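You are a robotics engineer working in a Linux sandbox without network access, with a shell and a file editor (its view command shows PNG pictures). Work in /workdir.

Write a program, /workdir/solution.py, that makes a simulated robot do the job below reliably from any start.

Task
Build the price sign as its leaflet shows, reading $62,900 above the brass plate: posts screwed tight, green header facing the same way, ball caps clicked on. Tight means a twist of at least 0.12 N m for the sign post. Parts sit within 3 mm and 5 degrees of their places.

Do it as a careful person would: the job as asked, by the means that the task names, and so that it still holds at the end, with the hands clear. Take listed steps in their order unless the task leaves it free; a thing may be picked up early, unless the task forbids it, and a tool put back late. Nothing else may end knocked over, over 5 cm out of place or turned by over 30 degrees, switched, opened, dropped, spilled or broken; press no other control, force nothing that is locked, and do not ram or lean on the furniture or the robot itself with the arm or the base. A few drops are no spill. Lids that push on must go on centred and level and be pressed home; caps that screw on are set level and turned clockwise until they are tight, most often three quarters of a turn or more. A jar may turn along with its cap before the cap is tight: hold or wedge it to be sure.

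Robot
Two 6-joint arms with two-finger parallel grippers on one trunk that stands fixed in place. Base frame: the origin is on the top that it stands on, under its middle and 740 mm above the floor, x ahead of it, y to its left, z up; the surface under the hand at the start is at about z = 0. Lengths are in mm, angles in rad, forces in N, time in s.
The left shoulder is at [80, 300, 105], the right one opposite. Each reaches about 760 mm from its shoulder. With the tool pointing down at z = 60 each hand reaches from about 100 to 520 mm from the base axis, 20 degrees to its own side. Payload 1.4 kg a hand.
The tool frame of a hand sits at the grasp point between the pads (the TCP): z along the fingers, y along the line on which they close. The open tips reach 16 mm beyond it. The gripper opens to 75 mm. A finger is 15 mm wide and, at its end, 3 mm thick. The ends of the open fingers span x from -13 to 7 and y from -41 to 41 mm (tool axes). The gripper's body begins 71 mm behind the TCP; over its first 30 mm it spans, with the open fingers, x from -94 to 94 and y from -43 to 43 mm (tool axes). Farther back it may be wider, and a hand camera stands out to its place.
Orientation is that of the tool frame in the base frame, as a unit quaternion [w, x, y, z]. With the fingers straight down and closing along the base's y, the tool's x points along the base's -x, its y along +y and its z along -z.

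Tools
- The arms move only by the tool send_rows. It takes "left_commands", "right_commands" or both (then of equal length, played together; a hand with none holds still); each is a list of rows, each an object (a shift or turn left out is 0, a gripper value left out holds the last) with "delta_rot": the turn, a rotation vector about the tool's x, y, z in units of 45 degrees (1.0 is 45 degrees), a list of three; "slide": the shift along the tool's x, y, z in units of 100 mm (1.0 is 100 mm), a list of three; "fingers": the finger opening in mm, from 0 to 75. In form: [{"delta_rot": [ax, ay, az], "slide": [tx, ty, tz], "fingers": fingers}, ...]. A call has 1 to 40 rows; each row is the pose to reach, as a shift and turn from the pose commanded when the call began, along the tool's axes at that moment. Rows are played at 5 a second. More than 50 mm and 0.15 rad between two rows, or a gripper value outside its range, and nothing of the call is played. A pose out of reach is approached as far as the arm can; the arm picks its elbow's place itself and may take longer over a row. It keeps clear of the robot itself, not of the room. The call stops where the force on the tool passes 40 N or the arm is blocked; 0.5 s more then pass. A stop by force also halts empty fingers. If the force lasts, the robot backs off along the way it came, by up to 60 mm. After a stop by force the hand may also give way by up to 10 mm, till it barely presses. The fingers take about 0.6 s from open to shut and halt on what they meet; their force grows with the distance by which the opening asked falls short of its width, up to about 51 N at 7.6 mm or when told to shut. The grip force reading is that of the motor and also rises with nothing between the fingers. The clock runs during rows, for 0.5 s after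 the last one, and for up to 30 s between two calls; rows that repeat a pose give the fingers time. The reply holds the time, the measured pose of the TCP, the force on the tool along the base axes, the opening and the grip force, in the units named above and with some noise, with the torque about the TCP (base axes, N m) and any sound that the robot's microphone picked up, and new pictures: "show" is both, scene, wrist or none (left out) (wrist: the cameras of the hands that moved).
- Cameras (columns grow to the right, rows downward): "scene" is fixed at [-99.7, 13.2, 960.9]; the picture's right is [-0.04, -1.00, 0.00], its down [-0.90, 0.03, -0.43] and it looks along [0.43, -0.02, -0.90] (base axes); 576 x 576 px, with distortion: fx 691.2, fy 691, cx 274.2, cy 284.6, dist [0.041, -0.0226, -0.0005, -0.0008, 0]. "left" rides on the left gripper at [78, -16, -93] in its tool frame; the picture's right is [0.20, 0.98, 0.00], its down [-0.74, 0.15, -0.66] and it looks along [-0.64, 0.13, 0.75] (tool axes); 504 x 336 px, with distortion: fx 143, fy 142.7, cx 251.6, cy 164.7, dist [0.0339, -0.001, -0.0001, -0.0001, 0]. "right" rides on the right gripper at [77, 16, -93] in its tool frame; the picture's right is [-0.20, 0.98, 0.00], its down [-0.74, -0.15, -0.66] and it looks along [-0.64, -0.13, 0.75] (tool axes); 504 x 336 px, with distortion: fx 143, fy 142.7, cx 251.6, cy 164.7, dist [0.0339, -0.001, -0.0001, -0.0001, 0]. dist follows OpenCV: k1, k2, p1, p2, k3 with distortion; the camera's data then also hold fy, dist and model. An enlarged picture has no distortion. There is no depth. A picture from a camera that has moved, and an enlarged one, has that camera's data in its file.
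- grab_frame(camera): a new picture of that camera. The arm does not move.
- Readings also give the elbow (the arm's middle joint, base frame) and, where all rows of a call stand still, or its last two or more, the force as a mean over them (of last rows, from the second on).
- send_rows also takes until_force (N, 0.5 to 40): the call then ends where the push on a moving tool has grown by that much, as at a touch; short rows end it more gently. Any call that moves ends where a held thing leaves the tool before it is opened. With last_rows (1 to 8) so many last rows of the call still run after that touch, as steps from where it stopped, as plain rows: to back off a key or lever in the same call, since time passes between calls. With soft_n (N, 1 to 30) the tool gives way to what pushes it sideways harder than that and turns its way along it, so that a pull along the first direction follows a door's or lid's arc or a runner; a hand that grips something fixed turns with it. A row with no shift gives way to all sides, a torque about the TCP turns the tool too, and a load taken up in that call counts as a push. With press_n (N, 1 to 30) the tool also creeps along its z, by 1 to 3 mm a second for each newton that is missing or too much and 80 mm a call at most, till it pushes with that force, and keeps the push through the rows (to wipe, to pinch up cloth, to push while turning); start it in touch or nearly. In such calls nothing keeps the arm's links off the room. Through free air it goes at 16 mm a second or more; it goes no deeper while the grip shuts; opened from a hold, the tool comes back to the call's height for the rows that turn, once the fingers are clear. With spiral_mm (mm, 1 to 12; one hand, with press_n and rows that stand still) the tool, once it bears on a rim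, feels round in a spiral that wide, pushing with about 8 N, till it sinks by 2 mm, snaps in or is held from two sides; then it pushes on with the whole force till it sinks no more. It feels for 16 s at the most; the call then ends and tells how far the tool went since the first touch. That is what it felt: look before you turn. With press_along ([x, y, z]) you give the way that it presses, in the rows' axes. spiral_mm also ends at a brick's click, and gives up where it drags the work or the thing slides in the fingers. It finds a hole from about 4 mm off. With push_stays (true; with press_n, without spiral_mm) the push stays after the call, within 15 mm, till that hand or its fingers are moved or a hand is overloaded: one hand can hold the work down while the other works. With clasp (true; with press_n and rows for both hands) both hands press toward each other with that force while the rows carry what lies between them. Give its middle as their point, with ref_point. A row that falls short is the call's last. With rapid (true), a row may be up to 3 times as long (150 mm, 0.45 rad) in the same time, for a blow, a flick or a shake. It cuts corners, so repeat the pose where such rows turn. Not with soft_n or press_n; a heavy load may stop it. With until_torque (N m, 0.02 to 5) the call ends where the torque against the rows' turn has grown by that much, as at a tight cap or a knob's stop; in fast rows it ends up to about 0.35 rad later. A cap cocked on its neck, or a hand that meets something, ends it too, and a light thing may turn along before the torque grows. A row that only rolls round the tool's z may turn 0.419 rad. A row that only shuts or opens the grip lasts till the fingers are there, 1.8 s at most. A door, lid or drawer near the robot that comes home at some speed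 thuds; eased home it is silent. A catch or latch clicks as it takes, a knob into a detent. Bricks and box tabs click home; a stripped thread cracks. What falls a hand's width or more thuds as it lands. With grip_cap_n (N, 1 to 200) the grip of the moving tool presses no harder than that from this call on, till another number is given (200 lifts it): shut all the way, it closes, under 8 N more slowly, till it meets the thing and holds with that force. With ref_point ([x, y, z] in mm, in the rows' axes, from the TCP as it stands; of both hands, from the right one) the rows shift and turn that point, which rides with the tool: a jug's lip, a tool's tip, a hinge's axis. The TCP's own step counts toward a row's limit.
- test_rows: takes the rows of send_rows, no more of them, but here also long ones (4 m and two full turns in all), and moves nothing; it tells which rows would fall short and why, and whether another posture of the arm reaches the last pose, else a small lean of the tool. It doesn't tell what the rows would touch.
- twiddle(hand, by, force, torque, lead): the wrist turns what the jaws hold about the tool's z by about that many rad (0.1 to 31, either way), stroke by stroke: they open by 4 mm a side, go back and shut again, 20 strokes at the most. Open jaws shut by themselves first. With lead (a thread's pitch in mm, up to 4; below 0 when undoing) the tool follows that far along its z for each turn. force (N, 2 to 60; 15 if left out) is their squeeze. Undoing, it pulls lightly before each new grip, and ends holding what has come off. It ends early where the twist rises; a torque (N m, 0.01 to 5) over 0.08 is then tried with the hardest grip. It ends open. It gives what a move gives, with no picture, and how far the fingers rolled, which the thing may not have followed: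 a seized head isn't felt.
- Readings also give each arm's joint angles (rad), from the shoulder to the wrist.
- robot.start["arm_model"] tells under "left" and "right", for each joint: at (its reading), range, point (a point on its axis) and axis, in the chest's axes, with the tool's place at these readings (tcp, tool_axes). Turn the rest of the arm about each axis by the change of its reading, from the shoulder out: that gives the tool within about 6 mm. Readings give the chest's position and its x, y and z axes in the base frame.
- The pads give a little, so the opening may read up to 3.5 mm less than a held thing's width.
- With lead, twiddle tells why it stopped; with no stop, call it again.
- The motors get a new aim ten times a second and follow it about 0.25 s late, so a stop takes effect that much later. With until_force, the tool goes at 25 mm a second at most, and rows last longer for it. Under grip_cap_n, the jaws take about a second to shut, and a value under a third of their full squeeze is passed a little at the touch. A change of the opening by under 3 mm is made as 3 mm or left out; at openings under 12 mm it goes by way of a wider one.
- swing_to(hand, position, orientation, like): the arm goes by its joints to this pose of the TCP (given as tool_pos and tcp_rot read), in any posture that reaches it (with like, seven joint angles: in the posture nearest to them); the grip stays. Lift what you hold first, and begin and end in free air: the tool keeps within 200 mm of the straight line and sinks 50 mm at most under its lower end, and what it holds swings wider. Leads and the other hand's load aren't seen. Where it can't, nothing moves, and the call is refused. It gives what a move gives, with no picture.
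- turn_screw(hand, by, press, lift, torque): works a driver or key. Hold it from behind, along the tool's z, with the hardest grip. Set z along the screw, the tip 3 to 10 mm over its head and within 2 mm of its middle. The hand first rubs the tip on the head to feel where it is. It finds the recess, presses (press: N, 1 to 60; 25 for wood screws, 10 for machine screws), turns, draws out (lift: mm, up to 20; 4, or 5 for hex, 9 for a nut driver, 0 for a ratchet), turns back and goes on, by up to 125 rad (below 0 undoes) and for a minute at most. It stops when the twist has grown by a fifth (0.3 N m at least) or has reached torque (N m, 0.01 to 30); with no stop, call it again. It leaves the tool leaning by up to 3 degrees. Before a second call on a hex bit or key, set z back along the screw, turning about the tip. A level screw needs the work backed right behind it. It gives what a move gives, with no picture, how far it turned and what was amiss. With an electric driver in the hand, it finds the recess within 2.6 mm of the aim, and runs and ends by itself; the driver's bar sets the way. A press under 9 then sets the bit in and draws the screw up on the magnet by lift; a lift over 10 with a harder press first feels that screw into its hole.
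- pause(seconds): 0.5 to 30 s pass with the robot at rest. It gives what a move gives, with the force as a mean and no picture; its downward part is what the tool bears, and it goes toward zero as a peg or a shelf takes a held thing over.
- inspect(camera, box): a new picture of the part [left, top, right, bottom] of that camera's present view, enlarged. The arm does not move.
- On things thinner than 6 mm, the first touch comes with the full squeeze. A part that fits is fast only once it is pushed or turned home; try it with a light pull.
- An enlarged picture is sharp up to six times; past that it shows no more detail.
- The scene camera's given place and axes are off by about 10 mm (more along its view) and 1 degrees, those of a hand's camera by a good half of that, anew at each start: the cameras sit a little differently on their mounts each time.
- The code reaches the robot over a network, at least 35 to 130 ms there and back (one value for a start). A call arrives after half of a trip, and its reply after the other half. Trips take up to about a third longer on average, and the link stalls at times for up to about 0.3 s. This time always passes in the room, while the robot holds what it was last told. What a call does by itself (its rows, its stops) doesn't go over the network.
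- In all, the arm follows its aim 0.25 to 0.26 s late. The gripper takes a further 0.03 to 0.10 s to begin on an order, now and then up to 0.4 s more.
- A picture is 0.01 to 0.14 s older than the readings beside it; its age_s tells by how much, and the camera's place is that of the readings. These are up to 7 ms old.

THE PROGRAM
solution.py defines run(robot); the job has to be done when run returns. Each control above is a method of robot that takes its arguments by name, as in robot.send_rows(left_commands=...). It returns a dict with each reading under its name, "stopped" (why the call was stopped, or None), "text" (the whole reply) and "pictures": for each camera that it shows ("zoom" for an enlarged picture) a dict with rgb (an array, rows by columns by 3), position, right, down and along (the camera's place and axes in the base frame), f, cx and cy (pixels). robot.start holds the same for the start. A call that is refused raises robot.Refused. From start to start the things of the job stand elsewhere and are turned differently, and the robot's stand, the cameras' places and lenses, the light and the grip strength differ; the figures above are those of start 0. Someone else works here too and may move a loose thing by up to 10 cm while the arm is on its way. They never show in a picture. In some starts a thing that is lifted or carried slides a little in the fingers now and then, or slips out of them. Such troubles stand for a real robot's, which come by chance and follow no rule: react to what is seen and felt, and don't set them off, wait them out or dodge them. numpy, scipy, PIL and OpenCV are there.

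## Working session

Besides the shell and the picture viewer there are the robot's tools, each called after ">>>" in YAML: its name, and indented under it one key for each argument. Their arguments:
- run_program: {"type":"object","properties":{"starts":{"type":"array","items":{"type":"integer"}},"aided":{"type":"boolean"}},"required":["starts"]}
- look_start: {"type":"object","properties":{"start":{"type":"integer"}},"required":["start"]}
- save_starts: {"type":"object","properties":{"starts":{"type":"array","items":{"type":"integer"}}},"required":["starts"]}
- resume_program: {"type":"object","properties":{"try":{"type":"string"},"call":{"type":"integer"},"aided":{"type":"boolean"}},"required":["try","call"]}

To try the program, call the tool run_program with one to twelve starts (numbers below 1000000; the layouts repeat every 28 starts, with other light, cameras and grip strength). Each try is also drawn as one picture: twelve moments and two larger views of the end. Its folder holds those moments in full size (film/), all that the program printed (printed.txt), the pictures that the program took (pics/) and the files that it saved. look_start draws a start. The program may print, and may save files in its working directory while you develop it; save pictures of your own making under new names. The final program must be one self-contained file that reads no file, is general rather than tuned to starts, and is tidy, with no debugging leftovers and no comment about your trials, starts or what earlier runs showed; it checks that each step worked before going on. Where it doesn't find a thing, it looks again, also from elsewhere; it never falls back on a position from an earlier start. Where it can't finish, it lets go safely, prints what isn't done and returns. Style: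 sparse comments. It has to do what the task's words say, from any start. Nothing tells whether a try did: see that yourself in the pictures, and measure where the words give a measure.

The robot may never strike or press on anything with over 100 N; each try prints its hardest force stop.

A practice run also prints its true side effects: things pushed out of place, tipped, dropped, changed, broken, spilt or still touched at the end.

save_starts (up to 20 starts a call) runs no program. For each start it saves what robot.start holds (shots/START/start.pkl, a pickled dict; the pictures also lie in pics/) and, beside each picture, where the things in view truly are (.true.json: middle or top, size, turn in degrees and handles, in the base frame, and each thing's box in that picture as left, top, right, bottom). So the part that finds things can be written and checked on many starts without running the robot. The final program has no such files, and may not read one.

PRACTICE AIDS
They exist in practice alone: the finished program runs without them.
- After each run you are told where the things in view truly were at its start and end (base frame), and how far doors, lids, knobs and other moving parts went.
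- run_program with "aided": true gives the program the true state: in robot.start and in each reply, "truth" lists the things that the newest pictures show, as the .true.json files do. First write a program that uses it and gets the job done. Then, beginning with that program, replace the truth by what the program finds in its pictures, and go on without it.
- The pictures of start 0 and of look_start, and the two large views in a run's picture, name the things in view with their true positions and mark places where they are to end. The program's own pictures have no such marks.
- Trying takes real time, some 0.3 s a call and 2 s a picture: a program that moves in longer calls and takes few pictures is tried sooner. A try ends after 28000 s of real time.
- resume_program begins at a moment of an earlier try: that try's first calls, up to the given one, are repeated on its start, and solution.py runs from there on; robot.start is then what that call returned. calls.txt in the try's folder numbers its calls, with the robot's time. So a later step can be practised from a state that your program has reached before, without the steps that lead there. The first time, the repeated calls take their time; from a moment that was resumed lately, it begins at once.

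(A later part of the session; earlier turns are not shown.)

```bash
cd /workdir; cat src/c_chain.py src/d_parts.py src/e_belief.py
```

```text
# ---------------------------------------------------------------- kinematics

class Chain:
    """The kinematics of one arm as its model gives them; all methods take batches."""

    JOINTS = [0, 1, 3, 4, 5, 6]

    def __init__(self, start, side):
        model = start["arm_model"][side]
        chest = pose(np.array(start["chest axes"], float).T, start["chest position"])
        self.at = np.array(model["at"])[self.JOINTS]
        self.limits = np.array(model["range"])[self.JOINTS].T
        self.points = apply(chest, np.array(model["point"])[self.JOINTS])
        self.axes = unit(np.array(model["axis"])[self.JOINTS] @ chest[:3, :3].T)
        self.home = pose(upright(chest[:3, :3] @ np.array(model["tool_axes"]).T), apply(chest, model["tcp"]))
        p, a = self.points, self.axes
        self.wrist = p[5] + a[5] * ((p[4] - p[5]) @ a[5])

    def forward(self, q):
        """The tool's pose, and a point and the direction of each joint's axis."""
        q = np.asarray(q, float)
        T = np.broadcast_to(np.eye(4), q.shape[:-1] + (4, 4))
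        points, axes = [], []
        for j, (p, a) in enumerate(zip(self.points, self.axes)):
            points.append(T[..., :3, :3] @ p + T[..., :3, 3])
            axes.append(T[..., :3, :3] @ a)
            angle, K = (q[..., j] - self.at[j])[..., None, None], skew(a)
            link = np.zeros(T.shape)
            link[..., :3, :3] = np.eye(3) + np.sin(angle) * K + (1 - np.cos(angle)) * (K @ K)
            link[..., :3, 3], link[..., 3, 3] = p - link[..., :3, :3] @ p, 1
            T = T @ link
        return T @ self.home, np.stack(points, -2), np.stack(axes, -2)

    def inverse(self, T):
        """Joint angles with the elbow up; not a number where the pose is out of reach."""
        p, a = self.points, self.axes
        ahead = unit(np.cross(a[1], Z))
        side = np.cross(Z, ahead)
        move = T @ inv(self.home)
        wrist = move[..., :3, :3] @ self.wrist + move[..., :3, 3] - p[0]
        bearing = np.arctan2(wrist @ side, wrist @ ahead)
        c, s = np.cos(bearing), np.sin(bearing)
        roll = move[..., :3, :3] @ a[5]

        def plane(v):
            return v @ ahead + 1j * v[..., 2]

        def turned(v):
            return c * (v @ ahead) + s * (v @ side) + 1j * v[..., 2]

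        pitch = -np.angle(turned(roll) / plane(a[5]))
        across = np.arcsin(np.clip(c * (roll @ side) - s * (roll @ ahead), -1, 1))
        upper, fore = plane(p[2] - p[1]), plane(p[3] - p[2])
        span = turned(wrist) - plane(self.wrist - p[3]) * np.exp(-1j * pitch) - plane(p[1] - p[0])
        cosine = (abs(span) ** 2 - abs(upper) ** 2 - abs(fore) ** 2) / (2 * abs(upper) * abs(fore))
        elbow = np.arccos(np.where(abs(cosine) < 0.985, cosine, np.nan)) + np.angle(fore / upper)
        with np.errstate(invalid="ignore"):
            shoulder = -np.angle(span / (upper + fore * np.exp(-1j * elbow)))
        q = self.at + np.stack([bearing * np.sign(a[0, 2]), shoulder, elbow, pitch - shoulder - elbow,
                                (across - np.arcsin(a[5] @ side)) * np.sign(np.cross(a[4], a[5]) @ side), 0 * c], -1)
        short = self.forward(q)[0]
        q[..., 5] += np.sign(a[5] @ self.home[:3, 2]) * np.arctan2((short[..., :3, 1] * T[..., :3, 0]).sum(-1),
                                                                  (short[..., :3, 0] * T[..., :3, 0]).sum(-1))
        return q

    def margin(self, q):
        return np.nan_to_num(np.minimum(q - self.limits[0], self.limits[1] - q).min(-1), nan=-9.)


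# ---------------------------------------------------------------- the parts and the gripper

PRICE = "$62900"
PLINTH_TOP, SLOT_FLOOR, RACK_FLOOR, STUD_X = 26, 13.5, 5, 162
POST_SHOULDER, POST_TOP, BAR, BALL = 69, 93, 12, 24.5
OPENING = 22
DOWN = pose(np.diag([-1., 1, -1]))

# The strokes on a tile's face: x from its middle and z from its foot, in turn.
GLYPHS = {
    "$": [[1, 59, 1, 22], [10, 50, 5, 53, -4, 53, -9, 48, -5, 43, 6, 39, 10, 33, 6, 28, -4, 28, -9, 32]],
    "0": [[0, 57, 6, 55, 10, 47, 10, 35, 6, 27, 0, 24, -6, 27, -11, 35, -11, 47, -6, 55, 0, 57]],
    "1": [[-7, 50, 1, 57, 1, 24]],
    "2": [[-14, 51, -10, 56, -3, 57, 3, 54, 5, 48, 2, 41, -14, 25, 5, 25], [14, 26, 12, 20]],
    "3": [[-9, 53, -3, 57, 5, 56, 9, 50, 7, 44, -1, 42, 7, 40, 11, 33, 7, 26, -1, 24, -9, 29]],
    "4": [[5, 24, 5, 57, -11, 34, 11, 34]],
    "5": [[9, 56, -8, 56, -9, 42, 0, 45, 8, 42, 10, 35, 7, 27, 0, 24, -6, 25, -10, 29]],
    "6": [[7, 57, 0, 57, -6, 53, -10, 44, -11, 34, -7, 27, 0, 24, 7, 27, 11, 34, 7, 41, 0, 43, -7, 41, -11, 34]],
    "7": [[-10, 56, 10, 56, -3, 24]],
    "8": [[0, 42, -8, 47, -7, 54, 0, 57, 7, 54, 8, 47, 0, 42, -10, 36, -8, 27, 0, 24, 8, 27, 10, 36, 0, 42]],
    "9": [[-7, 24, 0, 25, 6, 28, 10, 37, 11, 48, 7, 55, 0, 57, -7, 55, -11, 48, -7, 41, 0, 39, 7, 41, 11, 48]],
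}

Grasp = namedtuple("Grasp", "pose width cost")
Kind = namedtuple("Kind", "name shape rests grasps round", defaults=((), False))


def slot_rims(count, pitch, z):
    rims = []
    for x, s in itertools.product((np.arange(count) - (count - 1) / 2) * pitch, (-1, 1)):
        rims.append([(x - 21.6, s * 4.6, z), (x + 21.6, s * 4.6, z), -s * Y])
        rims.append([(x + s * 21.6, -4.6, z), (x + s * 21.6, 4.6, z), -s * X])
    return rims


def lying(shape, T, count):
    """A resting pose on the table and the headings to try for it."""
    return shift(z=-apply(T, shape.pts)[:, 2].min()) @ T, np.arange(count) * 2 * np.pi / count


def grasps(z, width, tilts, spins=(0,), back=0., cost=0.):
    """Grasps round the point z of a part's axis, from its top, tilted about the closing line."""
    return [Grasp(shift(z=z) @ turn(Z, spin * DEG) @ DOWN @ turn(Y, tilt * DEG) @ shift(z=-back), width,
                  cost + (tilt / 45) ** 2 * (not back)) for spin in spins for tilt in tilts]


def make_kinds():
    level, along = np.eye(4), np.arange(0, 180, 4) * DEG
    plinth = Shape((box((-180, 180), (-36, 36), (0, PLINTH_TOP)), "red"),
                   *[(lathe((4, PLINTH_TOP), (4, 36.5), (3, 38), x=x), "brass") for x in (-STUD_X, STUD_X)],
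                   rims=slot_rims(6, 47, PLINTH_TOP))
    rack = Shape((box((-215, 215), (-25, 25), (0, 16)), "wood"), rims=slot_rims(8, 52, 16))
    leaflet = Shape((Solid([(x, y + t, z) for x in (-210, 210) for t in (0, 3) for y, z in ((0, 0), (130, 266))]), "paper"))
    tile = Shape((box((-21, 21), (-4, 4), (0, 66)), "white"))
    gable = Solid([(x, y, z) for y in (-4, 4) for x, z in ((-125, BAR), (125, BAR), (125, 44), (-125, 44), (0, 80))])
    header = Shape((box((-180, 180), (-16, 16), (0, BAR)), "green"), (gable, "green"))
    post = Shape((lathe((10, 0), (10, POST_SHOULDER)), "brass"),
                 (lathe((4, POST_SHOULDER), (4, 91.5), (3, POST_TOP)), "brass"))
    cap = Shape((lathe((10.4, 0), (10.4, 12.5), (7, 16)), "brass"),
                (lathe((7, 15), (12.3, 22), (12.5, 27.5), (9.5, 32), (3, 36)), "brass"))
    endwise = [Grasp(grasp.pose @ turn(Z, np.pi / 2), 36, 2) for grasp in grasps(18, 36, (-85, 85), back=7)]
    return (Kind("plinth", plinth, [(level, along)]),
            Kind("rack", rack, [(level, along)]),
            Kind("leaflet", leaflet, [(level, np.arange(-120, -59, 4) * DEG)]),
            Kind("tile", tile, [(level, along[::3]), lying(tile, turn(X, np.pi / 2), 16)],
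                 grasps(60, 8, (0, -15, 15, -30, 30), (0, 180))),
            Kind("header", header, [(level, along)], grasps(58, 8, (0, -12, 12, -24, 24, -36, 36), (0, 180))),
            Kind("post", post, [(level, [0]), lying(post, turn(Y, np.pi / 2), 24)],
                 grasps(66, 20, [0]) + grasps(45, 20, (-55, 55, -90, 90), back=8, cost=1), True),
            Kind("cap", cap, [lying(cap, turn(Y, 85 * DEG), 24), (level, [0])],
                 grasps(BALL, 25, [s * tilt for tilt in (15, 32, 50, 60, 72, 85, 100, 115) for s in (-1, 1)], back=7)
                 + endwise, True))


PLINTH, RACK, LEAFLET, TILE, HEADER, POST, CAP = make_kinds()


def finger_kind(side):
    def section(z, back, front, thick, bevel):
        return [(back, 0, z), (front + bevel, side * min(bevel, 1), z), (front, side * thick, z),
                (back, side * min(thick, 5), z)]

    tip, middle, root = section(16, -5.5, 6, 3, 0), section(-13, -26.5, 7, 8, 3), section(-35, -37, 8, 16.5, 0)
    return Kind("finger", Shape((Solid(tip + middle), "dark"), (Solid(middle + root), "dark")), ())


FINGERS = {side: finger_kind(side) for side in (-1, 1)}
FINGER_BALLS = np.array([(x, y, z, r) for z, y, r, xs in (
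    (14, 1.5, 2, (-4, 4)), (7, 2, 3, (-9, 4)), (-1, 3, 3.5, (-14, -5, 4)), (-13, 4, 5, (-22, -9, 4)),
    (-24, 6, 7, (-26, -12, 2)), (-37, 8, 9, (-31, -15, 0)), (-56, 8, 13, (-58, -32, -4))) for x in xs], float)
PALM_BALLS = np.array([(-43 + 36 * np.cos(a), 29 * np.sin(a), -86, 16) for a in np.arange(8) * np.pi / 4]
                      + [(-43, 0, -118, 44), (25, 0, -100, 16), (50, 0, -100, 16)])
TRUNK = Kind("trunk", Shape((lathe((52, 0), (52, 95), sides=8), "dark"), (box((-200, 24), (-24, 24), (95, 500)), "dark")), ())


def rack_slot(k):
    return shift((k - 3.5) * 52, 0, RACK_FLOOR)


def plinth_slot(k):
    return shift((k - 2.5) * 47, 0, SLOT_FLOOR)


# ---------------------------------------------------------------- what is believed about poses

SEEN = 0.4


class Belief:
    """A Kalman filter over the errors of all frames: cameras, arms and things. It is also the world's frame."""

    pose, located = np.eye(4), True

    def __init__(self):
        self.x, self.P = np.zeros(0), np.zeros((0, 0))

    def rates(self):
        return np.zeros((6, len(self.x)))

    def enrol(self, count):
        self.x, self.P = np.pad(self.x, (0, count)), np.pad(self.P, (0, count))
        return np.arange(len(self.x) - count, len(self.x))

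    def fade(self, at, keep, sigma):
        """Keep that share of some errors and add new doubt to them."""
        self.x[at] *= keep
        self.P[at] *= np.reshape(keep, (-1, 1))
        self.P[:, at] *= keep
        self.P[at, at] += np.square(sigma)

    def observe(self, pictures, things, blockers, doubt=None):
        """Learn from the outlines of things; tells for each thing in view what share of its outline was found."""
        prior, failed, things = self.x, {}, list(things)
        while things:
            self.x = prior
            P, shares = self.align(pictures, things, blockers, doubt)
            log("  saw", {t.name: round(float(s), 2) for t, s in shares.items()})  #dbg
            worst = min(shares, key=shares.get, default=None)
            if worst is None or shares[worst] > SEEN:
                self.P = P
                return failed | shares
            failed[worst] = shares[worst]
            things = [thing for thing in shares if thing is not worst]
        self.x = prior
        return failed

    def state(self):
        return self.x.copy(), self.P.copy()

    def align(self, pictures, things, blockers, doubt):
        prior, P, shares = self.x, self.P, {}
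        for width in (1, 0.65, 0.4, 0.22, 0.1, 0.03):
            placed = [(blocker, blocker.pose) for blocker in blockers]
            terms = [Sighting(pic, thing, placed, width, doubt) for pic in pictures for thing in things]
            things = [thing for thing in things if sum(t.sought for t in terms if t.thing is thing) >= 12]
            terms = [term for term in terms if term.thing in things]
            if not terms:
                self.x = prior
                return self.P, {}
            for tight in (1, 0.6, 0.4):
                H, weight, pull, blur = zip(*(term.linearise(tight) for term in terms))
                H, weight, blur = np.vstack(H), block_diag(*weight), np.diag(np.concatenate(blur) ** 2)
                gain = self.P @ H.T @ inv(np.eye(len(H)) + weight @ (H @ self.P @ H.T + blur))
                self.x = prior + gain @ (weight @ H @ (self.x - prior) - np.concatenate(pull))
            P = self.P - gain @ weight @ H @ self.P
        for thing in things:
            mine = [term for term in terms if term.thing is thing]
            shares[thing] = sum(term.fitting() for term in mine) / sum(term.sought for term in mine)
        return (P + P.T) / 2, shares


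class Sighting:
    """The edges that one picture shows of one thing."""

    def __init__(self, pic, thing, blockers, width, doubt):
        self.pic, self.thing = pic, thing
        T, H = self.relative()
        doubt = H @ thing.belief.P @ H.T if doubt is None else np.diag(np.square(doubt))
        eye, place = pic.pose[:3, 3], thing.pose

        def hidden(pts):
            pts = apply(place, pts)
            return np.any([b.hides(B, eye, pts) for b, B in blockers if b is not thing] + [np.zeros(len(pts))], 0)

        found, self.sought = find_edges(pic, T, thing.shape, doubt * width ** 2, hidden)
        self.p, self.px, self.normal = found[:3]
        self.reach, self.scatter = found[3][:, 0], found[4][:, 0]

    def relative(self):
        """The thing's pose in the camera's frame, and how its twist there depends on the errors."""
        T = self.thing.pose
        return inv(self.pic.pose) @ T, adjoint(inv(T)) @ (self.thing.rates() - self.pic.camera.rates())

    def misfit(self, T):
        return ((self.pic.project(apply(T, self.p)) - self.px) * self.normal).sum(1)

    def linearise(self, tight):
        T, H = self.relative()
        r, J = self.misfit(T), pixel_rates(self.pic, T, self.p, self.normal)
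        spread = np.maximum(self.scatter, 0.3 * tight * self.reach)
        w = 1 / (1 + (r / (1.5 * spread)) ** 2) ** 2 / (2.5 * spread) ** 2
        blur = 0.08 + 0.15 * norm(T[:3, 3]) / self.pic.f[0]
        return H, J.T @ (w[:, None] * J), J.T @ (w * r), blur * np.repeat([1, 1 / self.thing.shape.radius], 3)

    def fitting(self):
        return (np.abs(self.misfit(self.relative()[0])) < 3 * self.scatter).sum()


def doubts(x, y, z, about_x, about_y, about_z):
    return np.array([x, y, z, about_x * DEG, about_y * DEG, about_z * DEG])


def on_table(slide, spin):
    return doubts(slide, slide, 0, 0, 0, spin)


IN_SLOT = doubts(0.4, 0.4, 0.3, 1.5, 0.3, 0.7)
GRIPPED = doubts(0.7, 0.3, 0.7, 0.5, 1.5, 0.5)
SLIDING = doubts(4, 0.3, 4, 1, 8, 1)


class Frame:
    """A pose that rides on a parent frame; its error is a twist along the parent's axes about a pivot."""

    def __init__(self, belief):
        self.belief, self.at, self.parent = belief, belief.enrol(6), None
        self.pivot, self.rest = np.eye(4), turn(Z, -np.pi / 2)

    def attach(self, parent, rel, sigma, pivot=None):
        self.parent, self.pivot = parent, shift(*(rel[:3, 3] if pivot is None else pivot))
        self.rest = inv(self.pivot) @ rel
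        self.belief.fade(self.at, 0, sigma)

    def loosen(self, sigma):
        self.belief.fade(self.at, 1, sigma)

    @property
    def located(self):
        return self.parent is not None and self.parent.located

    @property
    def rel(self):
        return self.pivot @ twist(self.belief.x[self.at]) @ self.rest

    @property
    def pose(self):
        return self.parent.pose @ self.rel

    def rates(self):
        """How the world twist of this frame depends on the errors."""
        J = self.parent.rates()
        J[:, self.at] = adjoint(self.parent.pose @ self.pivot @ shift(*self.belief.x[self.at[:3]]))
        return J


class Thing(Frame):
    def __init__(self, belief, kind):
        super().__init__(belief)
        self.kind, self.shape, self.name = kind, kind.shape, kind.name
        self.sign = self.grasp = None

    def points(self):
        return apply(self.pose, self.shape.pts)

    def redefine(self, turned):
        """Relabel the sides of a symmetric thing."""
        self.rest = self.rest @ turned

    def hides(self, T, eye, pts):
        back = inv(T)
        return self.shape.hides(apply(back, eye), apply(back, pts))


class Camera(Frame):
    """The scene camera, or the camera of an arm."""

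    def __init__(self, belief, name, shot, arm=None):
        super().__init__(belief)
        self.name, self.arm, self.table = name, arm, table_colour(shot["rgb"])
        self.mount = inv(arm.read) @ camera_pose(shot) if arm else camera_pose(shot)
        self.attach(arm or belief, self.mount, doubts(6, 6, 6, 0.6, 0.6, 0.6) if arm else doubts(10, 10, 16, 1, 1, 1))
        self.lens = Picture(shot, self)
```

```bash
cd /workdir; cat src/f_arm.py src/g_bench.py
```

```text
# ---------------------------------------------------------------- an arm

class Arm:
    """One arm: its readings, how it truly stands beside them, and its moves. Poses and angles are true ones."""

    PLAY, located = 0.003, True

    def __init__(self, robot, belief, side):
        self.robot, self.belief, self.name = robot, belief, side
        self.chain = Chain(robot.start, side)
        self.offset, self.sag, self.play = (belief.enrol(6) for _ in range(3))
        belief.fade(self.offset, 0, [0.025, 0.025, 0.025, 0.04, 0.04, 0.04])
        belief.fade(self.sag, 0, 0.02)
        belief.fade(self.play, 0, self.PLAY)
        self.fingers = {s: Thing(belief, kind) for s, kind in FINGERS.items()}
        self.read_q = self.held = self.cache = self.aim = None
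        self.barred = []
        self.take(robot.start)
        self.camera = Camera(belief, side, robot.start["pictures"][side], self)
        outward = flat(*self.chain.points[0, :2], np.sign(self.chain.points[0, 1]) * 70 * DEG)
        self.rest = self.chain.inverse(outward @ shift(270, 0, 260) @ DOWN @ turn(Y, -40 * DEG))

    def take(self, reply):
        def reading(key):
            return np.array(reply[f"{self.name}_{key}"], float)

        self.gap, self.force, self.moment = float(reading("finger_gap")), reading("wrist_force"), reading("moment")
        self.angles = reading("joint angles")[Chain.JOINTS]
        self.stand(pose(Rotation.from_quat(np.roll(reading("tcp_rot"), -1)).as_matrix(), reading("tool_pos")))
        self.aim = self.read
        for s, finger in self.fingers.items():
            finger.attach(self, shift(y=s * self.gap / 2), 0)
        return reply

    def stand(self, read):
        q = self.chain.inverse(read)
        q = q if np.abs(q - self.angles).max() < 0.08 else self.angles
        if self.read_q is not None:
            keep = np.exp(-np.abs(q - self.read_q) / 0.5 - norm(q - self.read_q) / 2)
            self.belief.fade(self.play, keep, self.PLAY * np.sqrt(1 - keep ** 2))
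        self.read, self.read_q, self.load = read, q, self.loads(q)

    def loads(self, q):
        """The weight's lever on each joint, roughly 1 at full reach."""
        T, points, axes = self.chain.forward(q)
        masses = [(T[..., :3, :3] @ [-40, 0, -110] + T[..., :3, 3], 6),
                  ((points[..., 2, :] + points[..., 3, :]) / 2, 3), ((points[..., 1, :] + points[..., 2, :]) / 2, 2)]
        return sum((np.cross(at[..., None, :] - points, -Z) * axes).sum(-1) * (np.arange(6) < joints)
                   for at, joints in masses) / 400

    def bend(self, load):
        x = self.belief.x
        return x[self.offset] + x[self.sag] * load + x[self.play]

    @property
    def q(self):
        return self.read_q + self.bend(self.load)

    def stance(self):
        q = self.q
        if self.cache is None or (self.cache[0] != q).any():
            self.cache = q, self.chain.forward(q), {}
        return self.cache[1]

    @property
    def pose(self):
        return self.stance()[0]

    def rates(self):
        _, points, axes = self.stance()
        screws = np.c_[np.cross(points, axes), axes].T
        J = self.belief.rates()
        J[:, self.offset], J[:, self.sag], J[:, self.play] = screws, screws * self.load, screws
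        return J

    def readings_for(self, q):
        return q - self.bend(self.loads(q - self.bend(self.load)))

    def margin(self, q):
        return self.chain.margin(self.readings_for(q))

    def balls(self, q, gap):
        """Centres and radii of balls that enclose the gripper and the links; the fingers come first."""
        T, points, _ = self.chain.forward(q)
        tool = np.vstack([(FINGER_BALLS + [0, gap / 2, 0, 0]) * [1, s, 1, 1] for s in (-1, 1)]
                         + [PALM_BALLS, [*self.camera.rel[:3, 3], 23]])
        links = [points[..., j, :] * (1 - t) + points[..., j + 1, :] * t
                 for j, steps in ((1, 4), (2, 5), (3, 2), (4, 1)) for t in np.arange(steps) / steps]
        centres = tool[:, :3] @ np.swapaxes(T[..., :3, :3], -1, -2) + T[..., None, :3, 3]
        return np.concatenate([centres, np.stack(links, -2)], -2), np.r_[tool[:, 3], np.full(len(links), 48)]

    def own_room(self, q, centres, radii):
        """How far balls are from the arm's own upper link, column and foot plate."""
        points = self.chain.forward(q)[1]
        foot, gaps = points[:, :1] * (1, 1, 0), []
        for a, b, radius in ((points[:, 1:2], points[:, 2:3], 38), (foot, points[:, 1:2], 52),
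                             (foot + 20 * X - 85 * Y, foot + 20 * X + 85 * Y, 28)):
            t = np.clip(((centres - a) * (b - a)).sum(-1) / ((b - a) ** 2).sum(-1), 0, 1)
            gaps.append(norm(centres - a - t[..., None] * (b - a), axis=-1) - radii - radius)
        return np.min(gaps, (0, 2))

    def hides(self, _, eye, pts):
        self.stance()
        if self.gap not in self.cache[2]:
            self.cache[2][self.gap] = self.balls(self.q, self.gap)
        centres, radii = self.cache[2][self.gap]
        keep = (radii > 8) & (norm(centres - eye, axis=1) > radii + 20)
        return passes_near(eye, pts, centres[keep], radii[keep] + 0.008 * norm(centres[keep] - eye, axis=1))

    def commands(self, rows, **extra):
        return {f"{self.name}_commands": [{"delta_rot": (rotvec(D) * 4 / np.pi).tolist(),
                                           "slide": (D[:3, 3] / 100).tolist(), **extra} for D in rows]}

    def send(self, rows, fingers=None, **options):
        """Play rows, given as poses relative to the aim: where the tool tends to come to rest under its command."""
        extra = {} if fingers is None else {"fingers": float(np.clip(fingers, 0, 75))}
        aim = self.aim @ rows[-1]
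        reply = self.take(self.robot.send_rows(**self.commands(rows, **extra), **options))
        if not (reply["stopped"] or "press_n" in options or fell_short(reply)):
            self.aim = blend(aim, self.read, min(1, 0.35 + norm(untwist(rows[-1]) * np.repeat([1, 200], 3)) / 60))
        log(f"  {self.name} {len(rows)} rows", options, "at", self.pose[:3, 3].round(1), "F", self.force, "M", self.moment, "gap", self.gap, reply["stopped"], reply["clock"])  #dbg
        return reply

    def reaches(self, q):
        rows = self.rows_to(np.linspace(self.q, q, 21)[1:])
        return "no clear posture" not in self.robot.test_rows(**self.commands(rows))["text"]

    def rows_to(self, qs):
        model = self.chain.forward(self.read_q)[0]
        return inv(self.aim) @ self.read @ inv(model) @ self.chain.forward(self.readings_for(qs))[0]

    def follow(self, path, **options):
        """Go through a list of joint angles; returns the last reply."""
        fine = np.vstack([np.linspace(a, b, int(np.abs(b - a).max() / 0.01) + 2) for a, b in zip(path, path[1:])])
        T = self.chain.forward(fine)[0]
        steps = np.maximum(norm(np.diff(T[:, :3, 3], axis=0), axis=1) / 32, norm(np.diff(T[:, :3, :3], axis=0), axis=(1, 2)) / 0.15)
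        way = np.r_[0, np.cumsum(steps)]
        count = int(way[-1]) + 1
        marks = np.r_[np.linspace(0, way[-1], count + 1)[1:-1], way[-1] - min(0.3, way[-1] / count / 2), way[-1]]
        qs = np.stack([np.interp(marks, way, angles) for angles in fine.T], 1)
        parts = np.array_split(qs, (len(qs) - 1) // 24 + 1)
        for part in parts:
            rows = self.rows_to(part)
            rows = np.concatenate([between(np.eye(4), rows[0], 40), rows[1:]])
            reply = self.send(rows, **{k: v for k, v in options.items() if k != "show" or part is parts[-1]})
            if reply["stopped"]:
                break
        return reply

    def move(self, T, step=25., hold=0, **options):
        """Go straight to a pose nearby."""
        goal = self.rows_to(self.chain.inverse(T))
        if np.isnan(goal).any():
            goal = inv(self.pose) @ T
        return self.send(between(np.eye(4), goal, step) + [goal] * hold, **options)

    def grip(self, gap, **options):
        return self.send([np.eye(4)] * 3, fingers=gap, **options)

    def roll(self, angle, step, **options):
        return self.send([turn(Z, a) for a in np.linspace(0, angle, int(abs(angle) / step) + 2)[1:]], **options)

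    def press(self, force, rows=5, **options):
        """Push straight down with that force."""
        return self.send([np.eye(4)] * rows, press_n=force, press_along=(-self.pose[2, :3]).tolist(), **options)


def fell_short(reply):
    return "out of reach" in reply["text"]


def between(A, B, step):
    """Poses from just after A to B, at most step mm apart."""
    count = int(max(norm(B[:3, 3] - A[:3, 3]) / step, norm(rotvec(inv(A) @ B)) / 0.12)) + 1
    return [blend(A, B, t) for t in np.arange(1, count + 1) / count]


# ---------------------------------------------------------------- finding the things

class Trouble(Exception):
    """A step did not work out."""


class Bench:
    """The cameras, the arms and the things on the table."""

    def __init__(self, robot):
        self.robot, self.belief = robot, Belief()
        self.arms = [Arm(robot, self.belief, side) for side in ("left", "right")]
        self.scene = Camera(self.belief, "scene", robot.start["pictures"]["scene"])
        self.plinth, self.rack, self.leaflet, self.header, self.trunk = (
            Thing(self.belief, kind) for kind in (PLINTH, RACK, LEAFLET, HEADER, TRUNK))
        self.posts, self.caps, self.tiles = ([Thing(self.belief, kind) for _ in range(count)]
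                                             for kind, count in ((POST, 2), (CAP, 2), (TILE, 8)))
        self.trunk.attach(self.belief, np.eye(4), 0)
        for k, tile in enumerate(self.tiles):
            tile.attach(self.rack, rack_slot(k), IN_SLOT)
        self.things = [self.leaflet, self.plinth, self.rack, self.header, *self.posts, *self.caps, *self.tiles]

    def other(self, arm):
        return self.arms[arm is self.arms[0]]

    def located(self):
        return [thing for thing in self.things if thing.located] + [self.trunk]

    def blockers(self):
        return self.located() + [part for arm in self.arms for part in (arm, *arm.fingers.values())]

    def shoot(self, camera, reply=None):
        if not reply or camera.name not in reply["pictures"]:
            reply = self.robot.grab_frame(camera=camera.name)
        return Picture(reply["pictures"][camera.name], camera)

    def zoom(self, camera, pts, most=6., border=1.15):
        """An enlarged picture that takes in the points."""
        size = camera.lens.size
        px = np.clip(camera.lens.pixels(pts), 0, size)
        half = size * np.clip((border * np.ptp(px, axis=0) / size).max(), 1 / most, 0.99) / 2
        middle = np.clip((px.min(0) + px.max(0)) / 2, half, size - half)
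        corners = np.r_[middle - half, middle + half].round().astype(int)
        return Picture(self.robot.inspect(camera=camera.name, box=corners.tolist())["pictures"]["zoom"], camera)

    def observe(self, pictures, things, doubt=None):
        things = [thing for thing in dict.fromkeys(things) if thing.located]
        shares = self.belief.observe(pictures, things, self.blockers(), doubt)
        snap(pictures, things, self)  #dbg
        return shares

    def check(self, pictures, things, landmarks=()):
        """Like observe, but things whose outline fits badly are also tried with more freedom."""
        before = self.belief.state()
        shares = self.observe(pictures, [*things, *landmarks])
        for thing in things:
            if shares.get(thing, 1) > 0.65 or not (thing.parent is self.belief or thing.parent in self.arms):
                continue
            after = self.belief.state()
            self.belief.x, self.belief.P = (part.copy() for part in before)
            thing.loosen(on_table(7, 2 + 100 / thing.shape.radius) if thing.parent is self.belief else SLIDING)
            loosened = self.belief.state()
            again = self.observe(pictures, [*things, *landmarks])
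            if again.get(thing, 0) > max(SEEN, shares[thing] + 0.15):
                log("  LOOSENED", thing.name)  #dbg
                before, shares = loosened, again
            else:
                self.belief.x, self.belief.P = after
        return shares

    def hidden(self, eye, pts, but):
        return np.any([b.hides(b.pose, eye, pts) for b in self.blockers() if b not in but], 0)

    def unexplained(self, pic, but=None):
        """A mask of the pixels that show free table within the job's area, or things not yet located."""
        grid = np.mgrid[4:pic.size[1]:8, 4:pic.size[0]:8][::-1].transpose(1, 2, 0)
        spots = pic.on_plane(grid.reshape(-1, 2), 30)
        free = (spots[:, 0] > -30) & (norm(spots, axis=1) < 1100)
        if self.leaflet.located:
            free &= (apply(inv(self.leaflet.pose), spots)[:, 1] < 45) & (np.abs(spots[:, 1]) < 520)
        for part in self.arms:
            free &= ~part.hides(part.pose, pic.pose[:3, 3], spots)
        free = cv2.resize(free.reshape(grid.shape[:2]).astype(np.uint8), None, fx=8, fy=8, interpolation=cv2.INTER_NEAREST)
        free = window(free, (0, 0), pic.size) > 0
        for thing in self.located():
            if thing not in (self.leaflet, self.trunk, but):
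                free &= cv2.dilate(pic.mask(thing.shape, thing.pose).astype(np.uint8), np.ones((5, 5))) == 0
        return free

    def votes(self, pic, kind, but=None):
        material = "paper" if kind is TILE else kind.shape.material
        against = 0.15 if kind in (PLINTH, RACK, LEAFLET) else 0.5
        return ((pic.likeness(material) - against) / (1 - against) * self.unexplained(pic, but)).astype(np.float32)

    def forget_moved(self, pic):
        """Drop the places of those things on the table that the scene picture no longer shows there."""
        for thing in self.things[1:]:
            if thing.parent is not self.belief:
                continue
            if thing.shape.radius > 100:
                slid = best_overlap(pic, self.votes(pic, thing.kind, thing), thing.shape, thing.pose, 120)[2]
                log("slid", thing.name, (slid - thing.pose)[:3, 3].round(1))  #dbg
                if norm((slid - thing.pose)[:3, 3]) > 12:
                    thing.parent = None
                    continue
            if self.check([self.zoom(self.scene, thing.points())], [thing]).get(thing, 1) < SEEN:
                thing.parent = None

    def search(self, pic):
        """Locate those missing things that the picture shows."""
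        for thing in (self.leaflet, self.plinth, self.rack, self.header):
            if not thing.located:
                self.search_large(pic, thing)
        for group in (self.posts + self.caps, self.tiles):
            tried = []
            for _ in range(10):
                missing = [thing for thing in group if thing.parent is None]
                if not missing:
                    break
                spots = [px for px in patches(pic, self.votes(pic, missing[0].kind), 110)
                         if all(norm(px - old) > 3 for old in tried)]
                if not spots:
                    break
                tried.append(spots[0])
                self.search_small(pic, spots[0], missing)

    def search_large(self, pic, thing):
        votes = self.votes(pic, thing.kind)
        trials = [best_pose(pic, votes, thing.kind, px) for px in patches(pic, votes, 1000)[:3]]
        for gain, fill, T in sorted(trials, key=lambda trial: -trial[0])[:2]:
            log("large", thing.name, round(gain), round(fill, 2), T[:3, 3].round(), round(yaw_of(T) / DEG))  #dbg
            if fill < 0.2:
                continue
            if T[:3, 0] @ thing.rel[:3, 0] < 0:
                T = T @ turn(Z, np.pi)
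            thing.attach(self.belief, T, on_table(40, 4))
            if thing is self.leaflet:
                return
            close = self.zoom(pic.camera, thing.points())
            if self.observe([close], [thing], doubts(4, 2, 2, 1, 0.7, 1)).get(thing, 0) > SEEN:
                if thing is self.header:
                    self.read_header(close)
                return
            thing.parent = None

    def search_small(self, pic, px, missing):
        spot = pic.on_plane(px, 30)
        if not within_job(spot):
            return
        close = self.zoom(pic.camera, spot + 45 * np.r_[np.eye(3), -np.eye(3)], most=6 if pic.camera is self.scene else 3)
        votes = self.votes(close, missing[0].kind)
        kinds = [TILE] if missing[0].kind is TILE else [POST, CAP]
        gain, fill, T, kind = max(((*best_pose(close, votes, kind, close.pixels(spot)), kind) for kind in kinds),
                                  key=lambda trial: trial[0])
        thing = next((thing for thing in missing if thing.kind is kind), None)
        log("small", kind.name, round(gain), round(fill, 2), T[:3, 3].round(), T[:3, 2].round(2))  #dbg
        if thing and fill > 0.5:
            thing.attach(self.belief, T, on_table(40, 8), apply(T, thing.shape.centre))
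            if self.observe([close], [thing], doubts(1, 1, 1, 3, 3, 3)).get(thing, 0) < SEEN and fill < 0.7:
                thing.parent = None

    def read_header(self, pic):
        """Tell the header's front, which bears light lettering, from its plain back."""
        for side in (np.eye(4), turn(Z, np.pi)):
            face = pic.face(self.header.pose @ side, (-73, 73), -4, (19, 38))
            if face is not None:
                dark, light = np.percentile(face.mean(-1), [20, 85])
                log("header text", light / dark)  #dbg
                self.header.redefine(side if light > 1.3 * dark else side @ turn(Z, np.pi))

    def shows_plate(self, pic):
        face = pic.face(self.plinth.pose, (-45, 45), -36, (4, 24))
        log("plate", face is not None and (pic.likeness("brass", face) * (1 - pic.likeness("red", face))).mean())  #dbg
        return face is not None and (pic.likeness("brass", face) * (1 - pic.likeness("red", face))).mean() > 0.25

    def read_tile(self, pic, tile):
        """Find a tile's sign, and with it its front and its top."""
        middle, readings = shift(*tile.shape.centre), []
        for flip in (np.eye(4), *(middle @ turn(axis, np.pi) @ inv(middle) for axis in (X, Y, Z))):
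            face = pic.face(tile.pose @ flip, (-21, 21), -4, (14, 66))
            if face is not None:
                readings.append((*read_glyph(face), flip))
        sign, fit, flip = max(readings, key=lambda reading: reading[1], default=(None, 0, None))
        if fit > 0.75:
            tile.sign = sign
            tile.redefine(flip)


def within_job(spot):
    return abs(spot[1]) < 520 and 0 < spot[0] < 620
```

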